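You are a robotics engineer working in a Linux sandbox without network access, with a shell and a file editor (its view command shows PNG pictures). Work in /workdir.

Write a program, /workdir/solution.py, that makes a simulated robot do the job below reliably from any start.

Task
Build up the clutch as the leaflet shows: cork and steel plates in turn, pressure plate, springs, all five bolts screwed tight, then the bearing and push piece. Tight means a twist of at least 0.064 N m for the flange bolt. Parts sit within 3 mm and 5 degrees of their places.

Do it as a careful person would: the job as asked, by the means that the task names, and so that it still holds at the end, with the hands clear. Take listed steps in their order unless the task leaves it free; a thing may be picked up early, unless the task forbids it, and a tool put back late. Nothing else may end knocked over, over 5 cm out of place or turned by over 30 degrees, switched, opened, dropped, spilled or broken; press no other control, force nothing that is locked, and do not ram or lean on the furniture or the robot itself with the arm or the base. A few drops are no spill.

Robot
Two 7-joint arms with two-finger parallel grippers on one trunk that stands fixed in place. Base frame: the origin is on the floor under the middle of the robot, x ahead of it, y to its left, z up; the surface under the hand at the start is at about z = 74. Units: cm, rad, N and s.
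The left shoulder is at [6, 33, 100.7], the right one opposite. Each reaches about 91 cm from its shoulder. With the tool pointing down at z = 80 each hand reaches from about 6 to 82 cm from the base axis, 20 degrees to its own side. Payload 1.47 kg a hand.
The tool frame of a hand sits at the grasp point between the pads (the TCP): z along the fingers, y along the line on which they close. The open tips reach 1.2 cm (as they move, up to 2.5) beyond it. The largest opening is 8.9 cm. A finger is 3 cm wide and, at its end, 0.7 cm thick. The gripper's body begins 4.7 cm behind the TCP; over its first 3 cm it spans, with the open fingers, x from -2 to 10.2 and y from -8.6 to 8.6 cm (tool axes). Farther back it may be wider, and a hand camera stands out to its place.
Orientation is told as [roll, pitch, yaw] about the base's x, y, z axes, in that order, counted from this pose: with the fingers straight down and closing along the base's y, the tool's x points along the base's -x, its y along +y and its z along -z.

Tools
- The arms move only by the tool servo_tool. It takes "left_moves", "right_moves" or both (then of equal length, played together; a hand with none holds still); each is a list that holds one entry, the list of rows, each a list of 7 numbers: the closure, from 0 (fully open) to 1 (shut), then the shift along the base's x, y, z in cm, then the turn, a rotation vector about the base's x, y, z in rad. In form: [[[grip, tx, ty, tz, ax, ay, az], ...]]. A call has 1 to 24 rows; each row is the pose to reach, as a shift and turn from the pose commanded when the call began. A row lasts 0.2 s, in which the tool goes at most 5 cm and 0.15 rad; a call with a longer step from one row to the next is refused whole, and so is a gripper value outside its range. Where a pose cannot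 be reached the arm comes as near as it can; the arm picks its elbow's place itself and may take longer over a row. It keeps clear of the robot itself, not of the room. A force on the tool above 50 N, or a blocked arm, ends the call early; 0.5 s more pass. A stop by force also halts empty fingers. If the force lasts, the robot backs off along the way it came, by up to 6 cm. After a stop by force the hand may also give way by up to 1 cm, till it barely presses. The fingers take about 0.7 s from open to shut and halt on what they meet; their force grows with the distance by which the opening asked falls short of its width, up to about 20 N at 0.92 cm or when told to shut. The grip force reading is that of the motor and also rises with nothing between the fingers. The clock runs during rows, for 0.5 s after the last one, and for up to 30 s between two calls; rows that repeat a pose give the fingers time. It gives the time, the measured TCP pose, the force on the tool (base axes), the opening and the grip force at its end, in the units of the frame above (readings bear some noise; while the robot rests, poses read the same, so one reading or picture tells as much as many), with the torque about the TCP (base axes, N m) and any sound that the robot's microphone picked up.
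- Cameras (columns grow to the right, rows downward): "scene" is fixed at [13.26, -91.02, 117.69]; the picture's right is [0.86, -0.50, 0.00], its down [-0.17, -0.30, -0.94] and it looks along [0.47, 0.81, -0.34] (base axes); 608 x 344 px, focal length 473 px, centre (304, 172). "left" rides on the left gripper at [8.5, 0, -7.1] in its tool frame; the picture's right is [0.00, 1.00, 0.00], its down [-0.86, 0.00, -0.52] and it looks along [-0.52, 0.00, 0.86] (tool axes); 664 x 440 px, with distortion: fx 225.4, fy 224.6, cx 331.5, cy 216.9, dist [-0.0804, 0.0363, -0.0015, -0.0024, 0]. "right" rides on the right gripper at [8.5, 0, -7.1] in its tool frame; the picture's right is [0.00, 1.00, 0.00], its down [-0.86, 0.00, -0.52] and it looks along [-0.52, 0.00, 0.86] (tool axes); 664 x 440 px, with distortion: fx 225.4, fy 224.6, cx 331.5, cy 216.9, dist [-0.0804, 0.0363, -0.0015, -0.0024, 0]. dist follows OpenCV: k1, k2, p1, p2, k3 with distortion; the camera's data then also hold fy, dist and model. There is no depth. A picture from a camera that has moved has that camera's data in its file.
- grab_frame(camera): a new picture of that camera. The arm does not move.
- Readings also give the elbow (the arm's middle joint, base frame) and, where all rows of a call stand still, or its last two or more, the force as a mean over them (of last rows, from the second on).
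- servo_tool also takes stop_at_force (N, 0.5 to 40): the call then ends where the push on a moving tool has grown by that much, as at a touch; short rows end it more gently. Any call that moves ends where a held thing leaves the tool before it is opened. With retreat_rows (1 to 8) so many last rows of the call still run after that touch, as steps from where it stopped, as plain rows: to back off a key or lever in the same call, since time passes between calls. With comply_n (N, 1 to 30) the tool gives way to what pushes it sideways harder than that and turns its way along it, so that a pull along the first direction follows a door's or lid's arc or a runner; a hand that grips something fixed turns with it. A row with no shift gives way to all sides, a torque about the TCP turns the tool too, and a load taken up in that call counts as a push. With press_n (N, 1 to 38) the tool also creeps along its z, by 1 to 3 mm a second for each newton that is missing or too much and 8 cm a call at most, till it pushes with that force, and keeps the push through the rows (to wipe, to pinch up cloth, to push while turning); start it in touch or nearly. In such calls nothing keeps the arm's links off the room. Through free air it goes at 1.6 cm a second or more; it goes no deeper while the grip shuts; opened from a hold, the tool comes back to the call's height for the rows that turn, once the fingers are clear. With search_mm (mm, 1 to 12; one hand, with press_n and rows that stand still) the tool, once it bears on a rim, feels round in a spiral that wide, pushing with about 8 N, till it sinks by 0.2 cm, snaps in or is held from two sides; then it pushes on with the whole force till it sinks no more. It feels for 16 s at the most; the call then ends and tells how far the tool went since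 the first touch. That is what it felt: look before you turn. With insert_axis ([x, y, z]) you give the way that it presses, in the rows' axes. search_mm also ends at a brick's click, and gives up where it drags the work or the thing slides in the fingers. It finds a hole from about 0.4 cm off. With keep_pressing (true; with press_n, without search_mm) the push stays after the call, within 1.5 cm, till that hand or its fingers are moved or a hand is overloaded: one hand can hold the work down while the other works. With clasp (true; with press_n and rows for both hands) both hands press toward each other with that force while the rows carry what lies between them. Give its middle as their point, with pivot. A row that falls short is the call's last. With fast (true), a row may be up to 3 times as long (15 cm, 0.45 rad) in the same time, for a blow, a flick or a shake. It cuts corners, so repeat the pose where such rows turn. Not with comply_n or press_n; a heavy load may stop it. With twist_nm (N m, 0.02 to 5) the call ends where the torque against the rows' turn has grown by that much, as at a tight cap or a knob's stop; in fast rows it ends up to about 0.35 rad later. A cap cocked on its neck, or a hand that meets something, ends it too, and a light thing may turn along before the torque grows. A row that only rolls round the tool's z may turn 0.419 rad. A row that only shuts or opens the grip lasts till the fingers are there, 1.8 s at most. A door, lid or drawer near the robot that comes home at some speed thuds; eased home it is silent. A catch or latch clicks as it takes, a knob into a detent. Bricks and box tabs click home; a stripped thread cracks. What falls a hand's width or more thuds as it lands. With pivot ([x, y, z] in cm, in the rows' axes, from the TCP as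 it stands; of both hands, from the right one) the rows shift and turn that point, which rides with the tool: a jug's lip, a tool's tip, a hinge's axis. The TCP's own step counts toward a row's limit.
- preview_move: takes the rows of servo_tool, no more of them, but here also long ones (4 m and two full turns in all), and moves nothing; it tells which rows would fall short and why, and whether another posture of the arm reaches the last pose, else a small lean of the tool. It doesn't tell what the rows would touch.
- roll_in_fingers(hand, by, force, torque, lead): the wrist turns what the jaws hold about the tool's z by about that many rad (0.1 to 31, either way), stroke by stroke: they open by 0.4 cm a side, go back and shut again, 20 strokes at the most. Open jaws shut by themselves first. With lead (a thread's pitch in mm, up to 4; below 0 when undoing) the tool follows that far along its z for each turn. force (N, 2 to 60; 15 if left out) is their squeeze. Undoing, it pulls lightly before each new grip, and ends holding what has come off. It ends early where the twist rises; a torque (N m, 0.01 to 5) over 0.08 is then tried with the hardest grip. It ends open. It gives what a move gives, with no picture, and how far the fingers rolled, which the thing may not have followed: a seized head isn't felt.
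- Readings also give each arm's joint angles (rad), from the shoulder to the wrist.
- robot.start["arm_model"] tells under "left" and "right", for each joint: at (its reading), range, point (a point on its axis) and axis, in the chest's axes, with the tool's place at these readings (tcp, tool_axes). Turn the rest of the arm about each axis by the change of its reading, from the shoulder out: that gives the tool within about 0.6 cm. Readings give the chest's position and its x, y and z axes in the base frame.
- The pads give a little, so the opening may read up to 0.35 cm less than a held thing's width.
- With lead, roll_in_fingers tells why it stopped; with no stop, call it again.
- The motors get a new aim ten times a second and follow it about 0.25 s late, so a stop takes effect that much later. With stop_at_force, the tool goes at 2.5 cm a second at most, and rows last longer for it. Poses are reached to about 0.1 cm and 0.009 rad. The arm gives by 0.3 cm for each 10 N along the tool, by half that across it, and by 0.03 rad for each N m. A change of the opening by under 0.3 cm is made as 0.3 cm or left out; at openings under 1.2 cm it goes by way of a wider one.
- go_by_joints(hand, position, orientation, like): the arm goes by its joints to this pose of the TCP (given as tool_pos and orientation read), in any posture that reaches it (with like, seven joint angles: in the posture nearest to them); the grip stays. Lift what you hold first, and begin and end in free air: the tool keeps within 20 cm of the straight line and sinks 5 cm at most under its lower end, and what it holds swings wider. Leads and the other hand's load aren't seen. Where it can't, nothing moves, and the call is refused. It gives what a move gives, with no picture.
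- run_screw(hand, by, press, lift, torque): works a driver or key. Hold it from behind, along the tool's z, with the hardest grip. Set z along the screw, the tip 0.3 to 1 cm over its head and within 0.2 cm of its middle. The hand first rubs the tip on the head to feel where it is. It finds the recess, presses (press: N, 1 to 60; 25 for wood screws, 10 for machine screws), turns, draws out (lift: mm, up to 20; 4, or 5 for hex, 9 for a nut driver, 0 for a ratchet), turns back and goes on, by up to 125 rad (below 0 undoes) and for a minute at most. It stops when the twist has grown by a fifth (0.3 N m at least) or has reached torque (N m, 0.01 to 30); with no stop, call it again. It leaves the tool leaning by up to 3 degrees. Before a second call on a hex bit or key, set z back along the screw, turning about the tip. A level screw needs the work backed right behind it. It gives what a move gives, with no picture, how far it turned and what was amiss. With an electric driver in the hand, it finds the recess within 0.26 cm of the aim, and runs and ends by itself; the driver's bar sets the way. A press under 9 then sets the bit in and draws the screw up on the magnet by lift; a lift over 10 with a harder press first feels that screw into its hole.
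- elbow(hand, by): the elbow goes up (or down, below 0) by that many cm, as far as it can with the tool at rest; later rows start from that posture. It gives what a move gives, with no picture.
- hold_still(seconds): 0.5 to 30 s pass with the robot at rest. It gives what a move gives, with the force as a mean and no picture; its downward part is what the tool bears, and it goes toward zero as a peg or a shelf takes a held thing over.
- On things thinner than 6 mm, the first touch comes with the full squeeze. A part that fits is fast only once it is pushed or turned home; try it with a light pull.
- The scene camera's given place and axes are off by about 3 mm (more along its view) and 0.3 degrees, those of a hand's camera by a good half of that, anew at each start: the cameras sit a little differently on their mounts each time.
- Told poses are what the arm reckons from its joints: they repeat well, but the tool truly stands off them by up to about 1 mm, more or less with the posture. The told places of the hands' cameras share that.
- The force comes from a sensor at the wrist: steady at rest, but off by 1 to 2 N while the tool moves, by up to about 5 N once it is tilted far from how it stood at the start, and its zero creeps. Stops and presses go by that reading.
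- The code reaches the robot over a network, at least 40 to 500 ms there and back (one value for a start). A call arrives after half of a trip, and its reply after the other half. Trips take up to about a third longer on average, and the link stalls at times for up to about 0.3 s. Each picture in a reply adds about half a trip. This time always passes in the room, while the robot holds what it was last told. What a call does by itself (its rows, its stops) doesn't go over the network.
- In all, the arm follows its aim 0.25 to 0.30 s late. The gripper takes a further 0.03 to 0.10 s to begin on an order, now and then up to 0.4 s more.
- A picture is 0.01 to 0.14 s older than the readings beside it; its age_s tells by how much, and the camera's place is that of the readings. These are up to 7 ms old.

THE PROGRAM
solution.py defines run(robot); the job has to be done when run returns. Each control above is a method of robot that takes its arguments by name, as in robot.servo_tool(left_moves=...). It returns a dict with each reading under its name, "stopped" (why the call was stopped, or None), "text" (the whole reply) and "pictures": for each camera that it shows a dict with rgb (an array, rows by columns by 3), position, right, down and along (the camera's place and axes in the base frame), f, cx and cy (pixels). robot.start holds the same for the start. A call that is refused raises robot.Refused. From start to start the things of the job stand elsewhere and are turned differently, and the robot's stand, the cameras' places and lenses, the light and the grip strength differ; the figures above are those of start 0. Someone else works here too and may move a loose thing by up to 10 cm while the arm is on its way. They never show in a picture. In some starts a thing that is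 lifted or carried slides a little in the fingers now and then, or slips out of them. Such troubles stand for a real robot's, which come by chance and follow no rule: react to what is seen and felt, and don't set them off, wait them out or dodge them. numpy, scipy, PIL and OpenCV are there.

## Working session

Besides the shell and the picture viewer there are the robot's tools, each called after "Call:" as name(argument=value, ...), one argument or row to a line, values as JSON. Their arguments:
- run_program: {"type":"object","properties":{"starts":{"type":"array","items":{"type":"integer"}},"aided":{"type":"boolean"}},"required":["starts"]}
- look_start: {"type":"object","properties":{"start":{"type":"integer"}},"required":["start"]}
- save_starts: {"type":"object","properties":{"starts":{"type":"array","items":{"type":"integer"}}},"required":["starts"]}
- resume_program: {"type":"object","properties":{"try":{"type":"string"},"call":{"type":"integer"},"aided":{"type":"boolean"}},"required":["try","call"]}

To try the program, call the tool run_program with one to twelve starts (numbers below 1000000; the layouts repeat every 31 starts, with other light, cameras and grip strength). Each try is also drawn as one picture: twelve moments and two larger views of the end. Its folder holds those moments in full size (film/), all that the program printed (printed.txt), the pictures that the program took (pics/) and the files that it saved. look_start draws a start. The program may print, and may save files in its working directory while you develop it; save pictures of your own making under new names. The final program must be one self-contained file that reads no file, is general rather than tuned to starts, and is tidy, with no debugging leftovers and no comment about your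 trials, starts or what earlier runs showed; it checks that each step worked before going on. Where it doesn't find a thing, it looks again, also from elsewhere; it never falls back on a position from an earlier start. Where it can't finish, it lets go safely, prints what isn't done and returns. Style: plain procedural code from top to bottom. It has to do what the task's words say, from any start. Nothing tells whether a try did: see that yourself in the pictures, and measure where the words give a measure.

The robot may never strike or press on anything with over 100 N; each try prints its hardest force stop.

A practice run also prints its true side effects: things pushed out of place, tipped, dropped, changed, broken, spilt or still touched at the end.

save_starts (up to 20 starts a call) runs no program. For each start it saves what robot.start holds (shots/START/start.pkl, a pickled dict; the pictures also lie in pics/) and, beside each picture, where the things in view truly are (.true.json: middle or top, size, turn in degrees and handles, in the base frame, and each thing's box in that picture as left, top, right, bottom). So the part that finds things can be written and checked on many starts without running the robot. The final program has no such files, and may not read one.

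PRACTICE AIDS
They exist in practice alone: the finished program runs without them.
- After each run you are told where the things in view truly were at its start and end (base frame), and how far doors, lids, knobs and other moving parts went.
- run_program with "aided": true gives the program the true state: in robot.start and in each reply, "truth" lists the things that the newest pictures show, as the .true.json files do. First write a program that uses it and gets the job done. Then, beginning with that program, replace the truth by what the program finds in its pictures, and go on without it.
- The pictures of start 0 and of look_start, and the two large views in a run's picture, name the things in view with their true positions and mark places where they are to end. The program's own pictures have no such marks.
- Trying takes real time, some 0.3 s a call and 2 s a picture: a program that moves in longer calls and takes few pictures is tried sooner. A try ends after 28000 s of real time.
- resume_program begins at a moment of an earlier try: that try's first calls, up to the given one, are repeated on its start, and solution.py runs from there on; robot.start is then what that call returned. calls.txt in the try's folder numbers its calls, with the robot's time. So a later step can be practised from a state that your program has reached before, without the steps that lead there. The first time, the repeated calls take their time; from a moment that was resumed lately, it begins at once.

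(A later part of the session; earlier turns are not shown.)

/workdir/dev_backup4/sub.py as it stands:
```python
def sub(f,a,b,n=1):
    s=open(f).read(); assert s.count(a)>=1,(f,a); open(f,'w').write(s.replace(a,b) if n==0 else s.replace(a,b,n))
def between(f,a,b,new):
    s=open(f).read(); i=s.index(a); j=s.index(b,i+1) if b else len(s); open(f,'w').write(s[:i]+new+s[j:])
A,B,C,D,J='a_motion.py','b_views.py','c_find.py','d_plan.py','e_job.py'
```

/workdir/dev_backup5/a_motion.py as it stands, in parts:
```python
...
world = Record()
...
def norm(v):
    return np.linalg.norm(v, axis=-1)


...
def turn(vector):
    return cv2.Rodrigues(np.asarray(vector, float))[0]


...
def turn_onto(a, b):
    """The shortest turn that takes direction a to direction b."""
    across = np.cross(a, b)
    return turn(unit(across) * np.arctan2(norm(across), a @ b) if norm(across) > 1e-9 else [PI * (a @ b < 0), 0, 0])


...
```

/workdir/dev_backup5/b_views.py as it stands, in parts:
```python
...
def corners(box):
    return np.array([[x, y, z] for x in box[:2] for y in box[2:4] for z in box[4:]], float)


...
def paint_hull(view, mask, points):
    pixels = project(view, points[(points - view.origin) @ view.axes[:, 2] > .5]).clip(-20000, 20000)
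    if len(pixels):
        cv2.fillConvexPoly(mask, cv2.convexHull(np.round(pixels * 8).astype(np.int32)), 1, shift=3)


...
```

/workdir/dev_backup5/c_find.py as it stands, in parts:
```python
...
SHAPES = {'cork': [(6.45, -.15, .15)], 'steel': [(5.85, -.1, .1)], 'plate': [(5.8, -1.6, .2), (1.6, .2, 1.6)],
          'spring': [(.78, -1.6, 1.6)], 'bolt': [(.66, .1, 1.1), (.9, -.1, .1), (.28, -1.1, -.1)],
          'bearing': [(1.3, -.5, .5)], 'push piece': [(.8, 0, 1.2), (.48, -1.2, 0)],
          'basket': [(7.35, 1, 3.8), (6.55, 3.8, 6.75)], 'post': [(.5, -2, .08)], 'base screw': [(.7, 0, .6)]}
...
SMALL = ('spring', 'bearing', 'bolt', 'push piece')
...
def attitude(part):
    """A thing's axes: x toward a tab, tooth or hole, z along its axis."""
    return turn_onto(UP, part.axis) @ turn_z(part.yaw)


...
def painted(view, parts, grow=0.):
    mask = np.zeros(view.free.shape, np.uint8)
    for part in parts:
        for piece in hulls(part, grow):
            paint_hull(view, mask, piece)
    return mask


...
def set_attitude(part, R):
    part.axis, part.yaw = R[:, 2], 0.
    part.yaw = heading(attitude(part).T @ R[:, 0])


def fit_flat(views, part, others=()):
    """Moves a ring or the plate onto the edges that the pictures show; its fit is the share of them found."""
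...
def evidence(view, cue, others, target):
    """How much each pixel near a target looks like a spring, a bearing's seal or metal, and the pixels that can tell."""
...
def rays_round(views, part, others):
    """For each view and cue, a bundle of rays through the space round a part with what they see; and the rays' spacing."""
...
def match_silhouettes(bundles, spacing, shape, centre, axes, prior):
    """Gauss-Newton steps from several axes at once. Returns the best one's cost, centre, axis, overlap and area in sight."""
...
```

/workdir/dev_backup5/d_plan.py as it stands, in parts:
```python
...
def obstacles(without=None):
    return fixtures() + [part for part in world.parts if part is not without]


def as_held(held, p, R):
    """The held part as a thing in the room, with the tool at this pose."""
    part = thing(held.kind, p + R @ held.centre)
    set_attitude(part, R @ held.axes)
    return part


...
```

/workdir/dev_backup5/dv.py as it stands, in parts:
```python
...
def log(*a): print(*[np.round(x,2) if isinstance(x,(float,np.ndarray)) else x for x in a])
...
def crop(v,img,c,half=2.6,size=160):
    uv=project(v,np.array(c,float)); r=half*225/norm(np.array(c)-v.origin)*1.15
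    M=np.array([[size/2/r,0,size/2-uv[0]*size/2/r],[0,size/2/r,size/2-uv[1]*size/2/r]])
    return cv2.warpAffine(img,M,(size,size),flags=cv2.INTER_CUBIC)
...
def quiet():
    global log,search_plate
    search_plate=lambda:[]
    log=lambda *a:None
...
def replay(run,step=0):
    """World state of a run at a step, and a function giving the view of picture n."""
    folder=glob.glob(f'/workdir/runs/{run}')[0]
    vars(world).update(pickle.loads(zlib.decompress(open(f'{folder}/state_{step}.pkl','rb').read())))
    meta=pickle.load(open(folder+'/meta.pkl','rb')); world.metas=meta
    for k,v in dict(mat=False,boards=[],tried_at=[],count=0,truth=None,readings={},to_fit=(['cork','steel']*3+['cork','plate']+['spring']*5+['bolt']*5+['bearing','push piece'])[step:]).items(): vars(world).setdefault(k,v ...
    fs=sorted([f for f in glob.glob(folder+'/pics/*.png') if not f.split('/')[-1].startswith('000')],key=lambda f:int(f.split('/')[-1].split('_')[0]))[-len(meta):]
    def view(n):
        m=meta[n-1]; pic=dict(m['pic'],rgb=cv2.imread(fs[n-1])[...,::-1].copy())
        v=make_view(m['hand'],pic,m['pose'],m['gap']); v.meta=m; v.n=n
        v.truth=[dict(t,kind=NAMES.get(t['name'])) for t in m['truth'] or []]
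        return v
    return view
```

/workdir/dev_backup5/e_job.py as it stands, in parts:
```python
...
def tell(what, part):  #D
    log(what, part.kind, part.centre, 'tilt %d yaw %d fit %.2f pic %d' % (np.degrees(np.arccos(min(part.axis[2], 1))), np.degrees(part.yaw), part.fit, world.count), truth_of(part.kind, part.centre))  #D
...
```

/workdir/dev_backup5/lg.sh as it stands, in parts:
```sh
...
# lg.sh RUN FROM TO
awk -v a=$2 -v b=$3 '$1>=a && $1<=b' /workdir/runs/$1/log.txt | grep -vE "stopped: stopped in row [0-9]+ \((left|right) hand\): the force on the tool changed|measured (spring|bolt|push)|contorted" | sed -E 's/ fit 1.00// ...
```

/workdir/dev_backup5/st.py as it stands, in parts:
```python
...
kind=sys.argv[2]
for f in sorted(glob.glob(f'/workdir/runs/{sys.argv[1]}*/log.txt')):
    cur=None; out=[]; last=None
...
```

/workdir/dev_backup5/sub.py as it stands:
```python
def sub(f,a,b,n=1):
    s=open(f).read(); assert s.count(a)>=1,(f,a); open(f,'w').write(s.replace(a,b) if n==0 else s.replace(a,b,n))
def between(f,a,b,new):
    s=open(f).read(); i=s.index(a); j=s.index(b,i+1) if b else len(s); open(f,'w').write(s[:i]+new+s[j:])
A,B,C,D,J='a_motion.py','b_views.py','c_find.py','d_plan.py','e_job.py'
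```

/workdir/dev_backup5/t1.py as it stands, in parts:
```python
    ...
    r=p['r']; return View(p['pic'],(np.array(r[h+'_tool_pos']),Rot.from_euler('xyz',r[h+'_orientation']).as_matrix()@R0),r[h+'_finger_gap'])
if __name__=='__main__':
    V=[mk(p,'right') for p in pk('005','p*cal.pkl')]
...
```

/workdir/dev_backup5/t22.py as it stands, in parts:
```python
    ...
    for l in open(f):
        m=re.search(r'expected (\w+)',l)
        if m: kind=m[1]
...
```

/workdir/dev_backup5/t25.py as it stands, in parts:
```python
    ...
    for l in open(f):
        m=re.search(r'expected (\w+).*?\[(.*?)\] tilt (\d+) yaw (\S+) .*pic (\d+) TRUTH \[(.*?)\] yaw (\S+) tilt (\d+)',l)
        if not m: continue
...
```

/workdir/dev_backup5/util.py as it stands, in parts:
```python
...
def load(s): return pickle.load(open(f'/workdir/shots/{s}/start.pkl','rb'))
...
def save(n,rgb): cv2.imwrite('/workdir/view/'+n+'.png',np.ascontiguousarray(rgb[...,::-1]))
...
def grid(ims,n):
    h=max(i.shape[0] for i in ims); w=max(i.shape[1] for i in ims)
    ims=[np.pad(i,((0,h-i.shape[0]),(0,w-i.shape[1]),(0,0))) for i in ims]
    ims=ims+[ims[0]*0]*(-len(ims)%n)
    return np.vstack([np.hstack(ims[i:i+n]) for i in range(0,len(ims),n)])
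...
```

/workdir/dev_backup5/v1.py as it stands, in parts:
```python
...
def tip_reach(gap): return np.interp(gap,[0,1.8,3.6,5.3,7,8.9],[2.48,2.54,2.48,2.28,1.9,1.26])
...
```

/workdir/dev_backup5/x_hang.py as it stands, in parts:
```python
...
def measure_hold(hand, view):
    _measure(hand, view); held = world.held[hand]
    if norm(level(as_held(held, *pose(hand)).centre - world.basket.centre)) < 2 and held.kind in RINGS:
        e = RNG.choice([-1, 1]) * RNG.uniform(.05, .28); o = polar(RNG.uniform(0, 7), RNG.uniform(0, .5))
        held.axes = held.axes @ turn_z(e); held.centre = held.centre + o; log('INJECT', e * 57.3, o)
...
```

```bash
cd /workdir/dev; cat > t44.py <<'E'
from dv import *
import re,sys
rows=[]
for f in sorted(glob.glob(f'/workdir/runs/{sys.argv[1]}*/log.txt')):
    meta=pickle.load(open(f.replace('log.txt','meta.pkl'),'rb')); first=False; out=[]
    for l in open(f):
        w=l.split()
        if len(w)<3: continue
        if w[1]=='grip': use=w[3]; first=True
        if w[1]=='shut': g=w[5]
        if w[1] in('expected','measured') and w[2]=='spring' and 'TRUTH' in l:
            V=re.findall(r'\[.*?\]',l); tl=list(map(int,re.findall(r'tilt (\d+)',l))); n=int(re.search(r'pic (\d+)',l)[1]); R=meta[n-1]['pose'][1]
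            d=-np.array(eval(V[1]))@R
            if w[1]=='expected': e=(d,tl[0])
            elif first and use=='fit':
                first=False; h=meta[n-1]['held']
                rows.append([f.split('/')[-2][9:],n,g,'slant %2d'%np.degrees(np.arccos(-h['axes'][2,2])),'true %2d'%min(tl[1],180-tl[1]),'meas %2d'%tl[0],'exp-true',e[0],'meas-true',d])
        if w[1]=='thread' and rows and not first and len(rows[-1])<12: rows[-1].append(l.split('depth ')[1].split()[0])
for r in sorted(rows,key=lambda r:r[3])[::1]: print(*r)
E
python t44.py 022 | cut -c1-130
```

```text
13 128 1.48 slant  0 true  1 meas  1 exp-true [-0.1   0.08 -0.04] meas-true [-0.01  0.03 -0.02] 3.32 3.32
13 134 1.55 slant  0 true  0 meas  9 exp-true [-0.02  0.09  0.08] meas-true [0.01 0.08 0.08] -0.04 1.62
14 68 1.51 slant  0 true  1 meas  8 exp-true [-0.1  -0.06 -0.03] meas-true [ 0.11 -0.   -0.01] 2.03 2.03
14 80 1.51 slant  0 true  1 meas  7 exp-true [ 0.06 -0.   -0.23] meas-true [ 0.29  0.   -0.21] 1.46 2.66
15 77 1.57 slant  0 true  1 meas  6 exp-true [-0.04  0.06  0.01] meas-true [-0.06  0.03  0.01] 0.02 2.62
15 83 1.44 slant  0 true  0 meas  6 exp-true [-0.08 -0.04 -0.03] meas-true [-0.05  0.   -0.02] 1.83 3.37
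15 89 1.57 slant  0 true  0 meas  8 exp-true [-0.05  0.02  0.08] meas-true [-0.07 -0.    0.08] 0.01 1.33
18 77 1.56 slant  0 true  1 meas  6 exp-true [-0.19 -0.01  0.01] meas-true [-0.03  0.01  0.03] 2.14 2.14
19 79 1.52 slant  0 true  0 meas  7 exp-true [-0.13  0.02  0.02] meas-true [-0.02  0.02  0.04] 0.06 2.64
19 85 1.52 slant  0 true  0 meas  7 exp-true [-0.08  0.11 -0.05] meas-true [ 0.04  0.09 -0.04] 2.49 2.49
19 91 1.56 slant  0 true  1 meas  8 exp-true [-0.12 -0.08  0.04] meas-true [-0.06 -0.05  0.05] 2.74 2.74
20 66 1.51 slant  0 true  1 meas  7 exp-true [-0.26 -0.06  0.11] meas-true [-0.2  -0.06  0.11] 2.19 2.19
20 72 1.57 slant  0 true  0 meas  9 exp-true [-0.13  0.03 -0.01] meas-true [-0.01  0.06 -0.  ] 1.16 2.88
20 78 1.57 slant  0 true  2 meas  9 exp-true [-0.03  0.    0.05] meas-true [-0.01 -0.02  0.05] 0.02 1.14
20 99 1.57 slant  0 true  1 meas  8 exp-true [-0.07  0.01  0.07] meas-true [-0.12 -0.    0.07] 0.05 1.3
20 128 1.57 slant  0 true  0 meas  4 exp-true [ 0.13 -0.02 -0.03] meas-true [ 0.18  0.04 -0.02] 0.2 2.57
20 134 1.57 slant  0 true  1 meas  5 exp-true [-0.    0.    0.04] meas-true [0.13 0.06 0.06] 2.66 2.66
22 80 1.56 slant  0 true  0 meas  5 exp-true [-0.07 -0.04  0.02] meas-true [-0.08 -0.01  0.02] 2.29 2.29
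22 86 1.56 slant  0 true  0 meas  8 exp-true [-0.05 -0.06 -0.05] meas-true [ 0.11 -0.03 -0.04] 0.95 2.79
22 92 1.52 slant  0 true  1 meas  2 exp-true [0.09 0.04 0.  ] meas-true [0.07 0.1  0.  ] 2.49 2.49
22 98 1.44 slant  0 true  0 meas  6 exp-true [-0.02 -0.01  0.05] meas-true [0.07 0.04 0.06] 2.03 2.03
25 66 1.56 slant  0 true  1 meas  8 exp-true [-0.01  0.01  0.01] meas-true [ 0.06 -0.01  0.02] 2.17 2.17
25 72 1.44 slant  0 true  1 meas  6 exp-true [-0.02  0.01 -0.04] meas-true [ 0.06 -0.   -0.03] 1.26 1.75
25 78 1.52 slant  0 true  1 meas  8 exp-true [ 0.03  0.04 -0.02] meas-true [ 0.08  0.01 -0.01] 1.41 2.91
26 67 1.48 slant  0 true  0 meas  9 exp-true [-0.18  0.03 -0.01] meas-true [ 0.09 -0.01  0.02] 1.83 3.29
26 73 1.43 slant  0 true  0 meas  1 exp-true [-0.1  -0.05  0.03] meas-true [-0.06  0.    0.04] 1.95 1.95
26 79 1.56 slant  0 true  1 meas  0 exp-true [0.01 0.05 0.04] meas-true [-0.    0.05  0.06] 2.57 2.57
27 63 1.44 slant  0 true  0 meas  1 exp-true [ 0.01 -0.01  0.02] meas-true [ 0.08 -0.02  0.04] 3.21 3.21
27 69 1.47 slant  0 true  0 meas  4 exp-true [-0.04 -0.   -0.05] meas-true [ 0.01 -0.01 -0.05] 2.47 2.47
29 69 1.56 slant  0 true  1 meas  6 exp-true [ 0.07 -0.05 -0.14] meas-true [ 0.11 -0.08 -0.12] 3.22 3.22
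29 75 1.43 slant  0 true  0 meas  5 exp-true [-0.19 -0.02 -0.05] meas-true [-0.03 -0.01 -0.03] 2.68 2.68
13 140 1.44 slant  5 true  1 meas 18 exp-true [-0.01 -0.12  0.08] meas-true [ 0.32 -0.04  0.12] -0.04 0.72
14 74 1.47 slant  5 true  0 meas  3 exp-true [ 0.14 -0.05  0.02] meas-true [-0.03  0.03  0.01] 2.56 2.56
19 97 1.56 slant  6 true  0 meas 25 exp-true [ 0.11 -0.01 -0.03] meas-true [ 0.52  0.05 -0.02] 0.4 0.81
18 83 1.44 slant 11 true  1 meas  6 exp-true [ 0.06  0.   -0.04] meas-true [ 0.09 -0.    0.01] 2.28 2.81
13 150 1.44 slant 17 true  1 meas 13 exp-true [-0.05  0.02  0.  ] meas-true [-0.05  0.01  0.06] 0.07 0.89
20 107 1.57 slant 17 true  1 meas 27 exp-true [ 0.06  0.01 -0.02] meas-true [0.39 0.09 0.07] -0.08 1.47
18 89 1.51 slant 22 true  0 meas  1 exp-true [-0.06 -0.05 -0.04] meas-true [-0.05 -0.01 -0.03] 2.98 2.98
29 91 1.43 slant 26 true  1 meas  3 exp-true [-0.28  0.03  0.09] meas-true [-0.17  0.05  0.09] 2.23 2.23
18 101 1.44 slant 27 true  3 meas  1 exp-true [ 0.03  0.04 -0.06] meas-true [ 0.05  0.03 -0.05] 1.26 1.26
27 81 1.44 slant 34 true  2 meas  2 exp-true [ 0.11 -0.06  0.06] meas-true [-0.1  -0.15  0.07] 2.28 2.28
28 84 1.43 slant 34 true  2 meas  4 exp-true [-0.06 -0.03 -0.11] meas-true [ 0.08  0.11 -0.08] 1.74 2.91
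28 147 1.43 slant 34 true  1 meas  1 exp-true [ 0.01 -0.01  0.08] meas-true [-0.08 -0.01  0.08] 2.31 2.31
13 161 1.44 slant 35 true  1 meas 12 exp-true [-0.09  0.01 -0.15] meas-true [ 0.16 -0.07 -0.2 ] -0.02 0.54
14 86 1.45 slant 35 true  2 meas  7 exp-true [-0.29  0.09 -0.2 ] meas-true [-0.12  0.12 -0.14] 2.91 2.91
14 97 1.45 slant 35 true  0 meas  1 exp-true [ 0.04 -0.03  0.01] meas-true [-0.04 -0.02  0.01] 1.4 1.4
15 119 1.44 slant 35 true  1 meas 13 exp-true [-0.08  0.06  0.02] meas-true [-0.1   0.03  0.11] 0.01 0.92
15 140 1.44 slant 35 true  0 meas 51 exp-true [-0.08  0.    0.05] meas-true [0.62 0.01 0.21] 0.31 1.22
15 182 1.44 slant 35 true  0 meas 36 exp-true [-0.14  0.1  -0.08] meas-true [-0.21  0.06  0.04] 0.97 1.94
15 209 1.44 slant 35 true  1 meas 55 exp-true [ 0.02  0.04 -0.04] meas-true [0.87 0.05 0.12] 0.35 1.28
15 227 1.6 slant 35 true  5 meas  6 exp-true [-0.15 -0.18 -0.14] meas-true [-0.02 -0.03 -0.07] -0.09 2.82
18 95 1.44 slant 35 true  0 meas  6 exp-true [-0.2  -0.09 -0.01] meas-true [-0.07 -0.04 -0.01] 2.51 2.51
25 87 1.44 slant 35 true  0 meas  9 exp-true [0.11 0.04 0.08] meas-true [-0.01 -0.04  0.12] 0.02 1.77
26 94 1.43 slant 35 true  0 meas  8 exp-true [ 0.15  0.04 -0.04] meas-true [ 0.1  -0.02 -0.05] -0.01 2.4
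27 75 1.44 slant 35 true  1 meas  1 exp-true [-0.01  0.02 -0.16] meas-true [ 0.07  0.03 -0.15] -0.01 2.77
27 106 1.44 slant 35 true  2 meas  8 exp-true [ 0.01  0.1  -0.02] meas-true [-0.01 -0.05  0.02] 1.16 1.99
28 63 1.43 slant 35 true  1 meas  5 exp-true [ 0.   -0.03 -0.1 ] meas-true [ 0.14 -0.08 -0.11] 0.0 2.71
28 123 1.43 slant 35 true  1 meas 10 exp-true [-0.1   0.06  0.02] meas-true [ 0.13  0.03 -0.02] 0.09 2.65
29 85 1.43 slant 35 true  1 meas  2 exp-true [-0.11  0.04 -0.13] meas-true [-0.03  0.06 -0.13] 2.47 2.47
15 98 1.44 slant 36 true  1 meas 34 exp-true [-0.01 -0.08 -0.15] meas-true [-0.2  -0.03 -0.03] -0.04 1.04
15 161 1.47 slant 36 true  2 meas 25 exp-true [-0.15 -0.07 -0.04] meas-true [-0.19 -0.03  0.07] -0.05 1.59
15 203 1.44 slant 36 true  2 meas  4 exp-true [-0.05 -0.12 -0.11] meas-true [-0.02 -0.07 -0.13] -0.06 2.6
22 104 1.44 slant 36 true  2 meas  2 exp-true [-0.13 -0.02 -0.09] meas-true [ 0.04  0.03 -0.05] 1.92 1.92
25 110 1.44 slant 36 true  1 meas  7 exp-true [0.11 0.06 0.04] meas-true [-0.07 -0.03  0.07] 2.72 2.72
25 119 1.44 slant 36 true  1 meas  5 exp-true [-0.08 -0.09 -0.  ] meas-true [-0.02 -0.09 -0.01] 2.36 2.36
26 85 1.43 slant 36 true  1 meas  0 exp-true [-0.07  0.11  0.05] meas-true [0.05 0.09 0.1 ] 1.96 1.96
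28 93 1.43 slant 36 true  1 meas 32 exp-true [ 0.09 -0.01  0.11] meas-true [-0.16 -0.04  0.19] 0.14 1.54
28 114 1.43 slant 36 true  1 meas  2 exp-true [ 0.03 -0.01  0.1 ] meas-true [-0.    0.07  0.1 ] 1.97 2.65
29 100 1.43 slant 36 true  1 meas  2 exp-true [-0.1  -0.11 -0.07] meas-true [ 0.13 -0.14 -0.06] 2.27 2.27
```

```bash
cd /workdir/dev; cat > t45.py <<'E'
from dv import *
import re,sys
def cases(pattern,kind):
    for f in sorted(glob.glob(f'/workdir/runs/{pattern}/log.txt')):
        step=0; run=f.split('/')[-2]
        if not os.path.exists(f.replace('log.txt','state_0.pkl')): continue
        for l in open(f):
            w=l.split()
            if len(w)<3: continue
            if w[2]=='STEP': step=int(w[3])
            if w[1]=='expected' and kind in l and 'TRUTH' in l:
                V=re.findall(r'\[.*?\]',l); t=int(re.findall(r'tilt (\d+)',l)[1])
                yield run,step,int(re.search(r'pic (\d+)',l)[1]),np.array(eval(V[0]))+eval(V[1]),(min(t,180-t) if kind in('spring','bearing') else t)
def restore(run,step,n):
    view=replay(run,step); m=world.metas[n-1]; v=view(n); world.parts=[]
    world.held={m['hand']:Record(**m['held'])}; return m['hand'],v
if __name__=='__main__':
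    quiet(); I=[]
    for run,step,n,c,t in cases('022*','spring'):
        if (run[9:],n) in (('20',78),('25',66),('13',140),('19',97),('20',107),('15',98),('15',140),('15',209),('28',93),('22',104),('26',73),('13',161)):
            hand,v=restore(run,step,n); e,m=evidence(v,'blue',obstacles(),c); before=as_held(world.held[hand],*v.tool); measure_hold(hand,v); after=as_held(world.held[hand],*v.tool)
            im=v.rgb.copy(); ev=np.dstack([e*m,e*m,e*m+120*(1-m)])
            a=crop(v,im,c,2.6,200); b=crop(v,ev,c,2.6,200)
            for p,col in ((before,(0,255,0)),(after,(255,0,0))):
                k=crop(v,painted(v,[p])*255,c,2.6,200)>128; cv2.drawContours(b,cv2.findContours(k.astype(np.uint8),0,2)[0],-1,col,1)
            I+=[a,b]
    save('a',grid(I,6))
E
python t45.py; for b in 021 018; do python t44.py $b | awk '$7>3' | cut -c1-130; echo; done
```

```text
0 106 1.55 slant  0 true 27 meas  0 exp-true [-0.56 -0.01  0.07] meas-true [-0.56 -0.01  0.07]
0 134 1.55 slant  0 true 23 meas  0 exp-true [-0.53 -0.03  0.15] meas-true [-0.53 -0.03  0.15]
3 51 1.55 slant  0 true 18 meas  0 exp-true [-0.55  0.1  -0.02] meas-true [-0.55  0.1  -0.02]
3 55 1.51 slant  0 true 16 meas  0 exp-true [ 0.19  0.03 -0.07] meas-true [ 0.19  0.03 -0.07]
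3 59 1.51 slant  0 true 15 meas  0 exp-true [-0.19 -0.05 -0.03] meas-true [-0.19 -0.05 -0.03]
3 63 1.51 slant  0 true 15 meas  0 exp-true [-0.2  -0.07  0.03] meas-true [-0.2  -0.07  0.03]
3 67 1.51 slant  0 true 37 meas  0 exp-true [-0.56  0.06  0.09] meas-true [0.04 0.09 0.12]
6 88 1.56 slant 33 true  4 meas  0 exp-true [ 0.01  0.11 -0.13] meas-true [ 0.01  0.11 -0.13]
/workdir/dev/t44.py:17: RuntimeWarning: invalid value encountered in arccos
  rows.append([f.split('/')[-2][9:],n,g,'slant %2d'%np.degrees(np.arccos(-h['axes'][2,2])),'true %2d'%min(tl[1],180-tl[1]),'meas %2d'%tl[0],'exp-true',e[0],'meas-true',d])
Traceback (most recent call last):
  File "/workdir/dev/t44.py", line 17, in <module>
    rows.append([f.split('/')[-2][9:],n,g,'slant %2d'%np.degrees(np.arccos(-h['axes'][2,2])),'true %2d'%min(tl[1],180-tl[1]),'meas %2d'%tl[0],'exp-true',e[0],'meas-true',d])
                                          ~~~~~~~~~~~^~~~~~~~~~~~~~~~~~~~~~~~~~~~~~~~~~~~~~~
ValueError: cannot convert float NaN to integer
```

View /workdir/view/a.png

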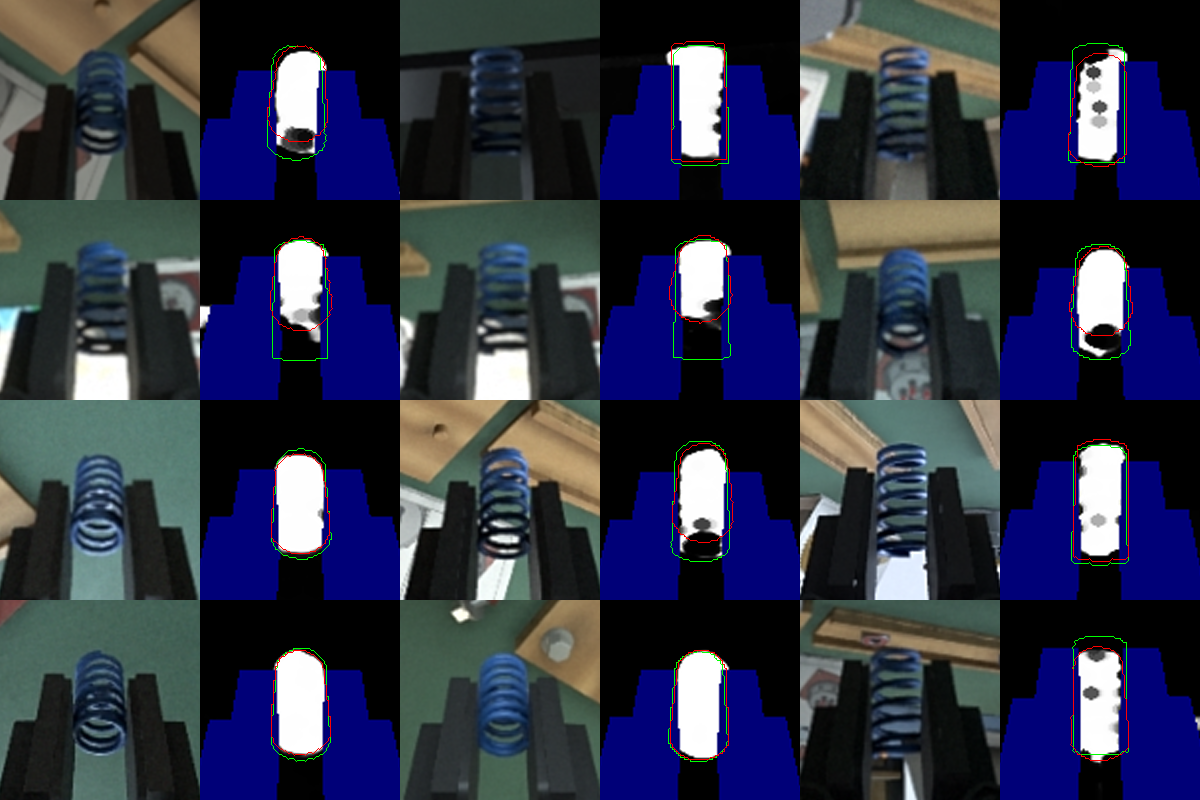

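```bash
cd /workdir/dev; python - <<'E'
from sub import *
between(J,"def measure_hold(","def pass_over",'''def measure_hold(hand, view):
    """Corrects, from a picture of this hand's camera, how the part sits in the fingers. False if it is not made out."""
    held, (p, R) = world.held[hand], view.tool
    part = as_held(held, p, R)
    tell('  expected', part)  #D
    if held.kind in SMALL:
        start, axis, tips = part.centre, part.axis, tip_reach(held.width)
        lever = (p + R[:, 2] * (tips - .3) - start) @ axis
        by_top = held.axes[2, 2] < -.7
        if held.kind == 'spring' and by_top:
            shade = np.zeros_like(view.free)
            paint_hull(view, shade, corners((-1.5, .6, -1.2, 1.2, -2, tips)) @ R.T + p)
            view = Record(**{**vars(view), 'free': view.free * (1 - shade)})
        bundles, spacing = rays_round([view], part, obstacles())

        def prior(centres, axes):
            return np.hstack([(centres + lever * axes - start - lever * axis) @ R * [3, 15, 10], (axes - axis) @ R * [3, 30, 3]])

        if len(bundles[0].rays) < 150:
            return False
        swings = np.array([turn(R[:, 1] * angle) @ axis for angle in (0, -.3, .3, -.6, .6)])
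        _, part.centre, axis_found, part.fit, _ = match_silhouettes(bundles, spacing, SHAPES[held.kind], start, swings, prior)
        set_attitude(part, turn_onto(axis, axis_found) @ attitude(part))
        world.free_end = (part.centre - 1.6 * part.axis - start + 1.6 * axis) @ R  #D
    else:
        fit_flat([view], part)
    tell('  measured', part)  #D
    if part.fit > .62:
        centre = R.T @ (part.centre - p)
        if held.kind == 'bolt' and held.axes[2, 2] < -.9:
            centre[0] -= np.clip((centre[0] - held.centre[0]) / 2, -.1, .1)
        held.centre, held.axes = centre, R.T @ attitude(part)
    return part.fit > .62


''')
E
cat > t46.py <<'E'
from t45 import *
import dv,multiprocessing as mp
cv2.setNumThreads(1)
def one(x):
    run,step,n,c,t=x; L=[]; dv.log=lambda *a:None; dv.tell=lambda w,p:L.append(p)
    hand,v=restore(run,step,n); h=world.held[hand]
    if h.axes[2,2]>-.7: return None
    R=v.tool[1]; b=as_held(h,*v.tool); measure_hold(hand,v); a=L[-1]
    tl=lambda p:np.degrees(np.arccos(min(abs(p.axis[2]),1)))
    return run[1:3]+'/'+run[9:],n,t,np.degrees(np.arccos(min(-h.axes[2,2],1))),tl(b),tl(a),(b.centre-c)@R,(a.centre-c)@R,a.fit,world.free_end
X=[x for p in ('018*','021*','022*') for x in cases(p,'spring')]
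with mp.Pool(2) as pool: O=[o for o in pool.map(one,X) if o]
pickle.dump(O,open('/tmp/o46.pkl','wb'))
ok=[o for o in O if o[2]<4 and o[4]<1]
print(len(O),len(ok)); print('exp rms',np.sqrt(np.mean([o[6]**2 for o in ok],0)),'meas mean',np.mean([o[7] for o in ok],0),'rms',np.sqrt(np.mean([o[7]**2 for o in ok],0)),'tilt',np.percentile([o[5] for o in ok],[50,90,100]),'end',np.percentile([norm(o[9]) for o in ok],[50,75,90,97,100]),'fit',np.percentile([o[8] for o in ok],[0,10,50]))
for o in O:
    if o[2]>8 and (o[4]<1 or o[0][:2]=='22'): print(o[0],o[1],'true',o[2],'exp %d meas %d'%(o[4],o[5]),o[6],o[7],'%.2f'%o[8],o[9])
E
export OMP_NUM_THREADS=1; python t46.py | head -50
```

```text
216 175
exp rms [0.1  0.06 0.08] meas mean [-0.04  0.01 -0.  ] rms [0.16 0.06 0.08] tilt [ 3.    6.89 19.34] end [0.15 0.23 0.31 0.39 1.3 ] fit [0.34 0.71 0.81]
18/0 106 true 27 exp 0 meas 17 [-0.56 -0.01  0.07] [-0.03  0.03  0.03] 0.87 [ 1.01  0.07 -0.11]
18/0 112 true 28 exp 0 meas 22 [ 0.63  0.15 -0.02] [ 1.3   0.08 -0.08] 0.84 [ 1.27 -0.09 -0.18]
18/0 124 true 24 exp 0 meas 17 [ 0.6   0.22 -0.03] [ 1.21  0.39 -0.07] 0.82 [ 1.1   0.27 -0.12]
18/0 134 true 23 exp 0 meas 13 [-0.53 -0.03  0.14] [-0.05  0.01  0.12] 0.88 [ 0.85  0.06 -0.07]
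18/0 155 true 29 exp 0 meas 32 [ 0.68  0.14 -0.02] [ 1.44 -0.09 -0.2 ] 0.71 [ 1.61 -0.33 -0.43]
18/3 51 true 18 exp 0 meas 12 [-0.54  0.1  -0.02] [-0.04  0.12 -0.03] 0.86 [ 0.84  0.04 -0.05]
18/3 55 true 16 exp 0 meas 16 [ 0.19  0.03 -0.07] [-0.12  0.06 -0.11] 0.67 [-0.76  0.06 -0.11]
18/3 59 true 15 exp 0 meas 15 [-0.2  -0.05 -0.03] [ 0.13 -0.07 -0.06] 0.86 [ 0.76 -0.04 -0.09]
18/3 63 true 15 exp 0 meas 15 [-0.2  -0.07  0.03] [ 0.1  -0.12  0.  ] 0.84 [ 0.72 -0.07 -0.09]
18/3 67 true 37 exp 0 meas 23 [-0.56  0.06  0.09] [0.03 0.13 0.03] 0.84 [ 1.22  0.1  -0.2 ]
22/13 142 true 11 exp 0 meas 7 [0.32 0.11 0.25] [0.21 0.02 0.21] 0.82 [-0.32 -0.15 -0.1 ]
22/13 152 true 16 exp 0 meas 0 [-0.18 -0.01  0.12] [-0.06 -0.02  0.12] 0.85 [ 0.14 -0.02  0.  ]
22/15 100 true 56 exp 0 meas 7 [-0.55  0.06  0.43] [-0.53  0.09  0.41] 0.69 [ 0.22  0.04 -0.04]
22/15 102 true 40 exp 0 meas 31 [-0.49  0.17  0.45] [-0.38  0.25  0.2 ] 0.61 [ 0.81  0.11 -0.78]
22/15 121 true 10 exp 0 meas 8 [0.09 0.1  0.14] [0.01 0.06 0.17] 0.74 [-0.3  -0.07  0.1 ]
22/15 123 true 81 exp 0 meas 2 [ 0.4  -0.06  0.67] [ 0.34 -0.07  0.65] 0.76 [-0.13 -0.01 -0.05]
22/15 142 true 79 exp 0 meas 4 [ 0.31 -0.01  0.71] [ 0.26 -0.03  0.68] 0.77 [-0.18 -0.03 -0.07]
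22/15 144 true 73 exp 0 meas 5 [-0.26 -0.06  0.7 ] [-0.19 -0.08  0.7 ] 0.78 [ 0.21 -0.03  0.01]
22/15 163 true 40 exp 0 meas 9 [-0.47  0.01  0.41] [-0.44  0.06  0.37] 0.76 [ 0.29  0.07 -0.11]
22/15 165 true 25 exp 0 meas 3 [-0.28  0.07  0.34] [-0.42  0.07  0.32] 0.70 [-0.06 -0.   -0.07]
22/15 184 true 52 exp 0 meas 11 [-0.37  0.04  0.28] [-0.23  0.09  0.27] 0.76 [ 0.43  0.07 -0.05]
22/15 186 true 77 exp 0 meas 3 [ 0.03 -0.09  0.73] [-0.06 -0.1   0.71] 0.77 [-0.19 -0.01 -0.04]
22/15 211 true 85 exp 0 meas 3 [0.37 0.03 0.66] [0.22 0.07 0.64] 0.72 [-0.23  0.05 -0.05]
22/20 82 true 14 exp 0 meas 5 [-0.34 -0.02  0.14] [-0.2  -0.05  0.15] 0.81 [ 0.28 -0.05  0.04]
22/20 109 true 47 exp 0 meas 10 [0.17 0.03 0.27] [ 0.28 -0.04  0.29] 0.84 [ 0.38 -0.12  0.04]
22/20 111 true 26 exp 0 meas 1 [ 0.07 -0.03  0.37] [-0.07 -0.06  0.37] 0.86 [-0.09 -0.05 -0.01]
22/25 89 true 24 exp 0 meas 0 [-0.29 -0.04  0.34] [-0.33 -0.06  0.34] 0.74 [-0.02 -0.02 -0.02]
22/25 91 true 25 exp 0 meas 2 [-0.3  -0.01  0.34] [-0.41 -0.01  0.33] 0.73 [-0.06  0.   -0.04]
22/28 95 true 36 exp 0 meas 6 [-0.29 -0.08  0.26] [-0.21 -0.02  0.26] 0.76 [ 0.24  0.09 -0.02]
22/28 97 true 27 exp 0 meas 0 [-0.23  0.04  0.22] [-0.28  0.05  0.22] 0.77 [-0.06  0.01  0.  ]
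```

```bash
cd /workdir; wc -l dev/a_motion.py dev/b_views.py dev/c_find.py dev/d_plan.py dev/e_job.py
```

```text
  229 dev/a_motion.py
   77 dev/b_views.py
  651 dev/c_find.py
  357 dev/d_plan.py
  625 dev/e_job.py
 1939 total
```

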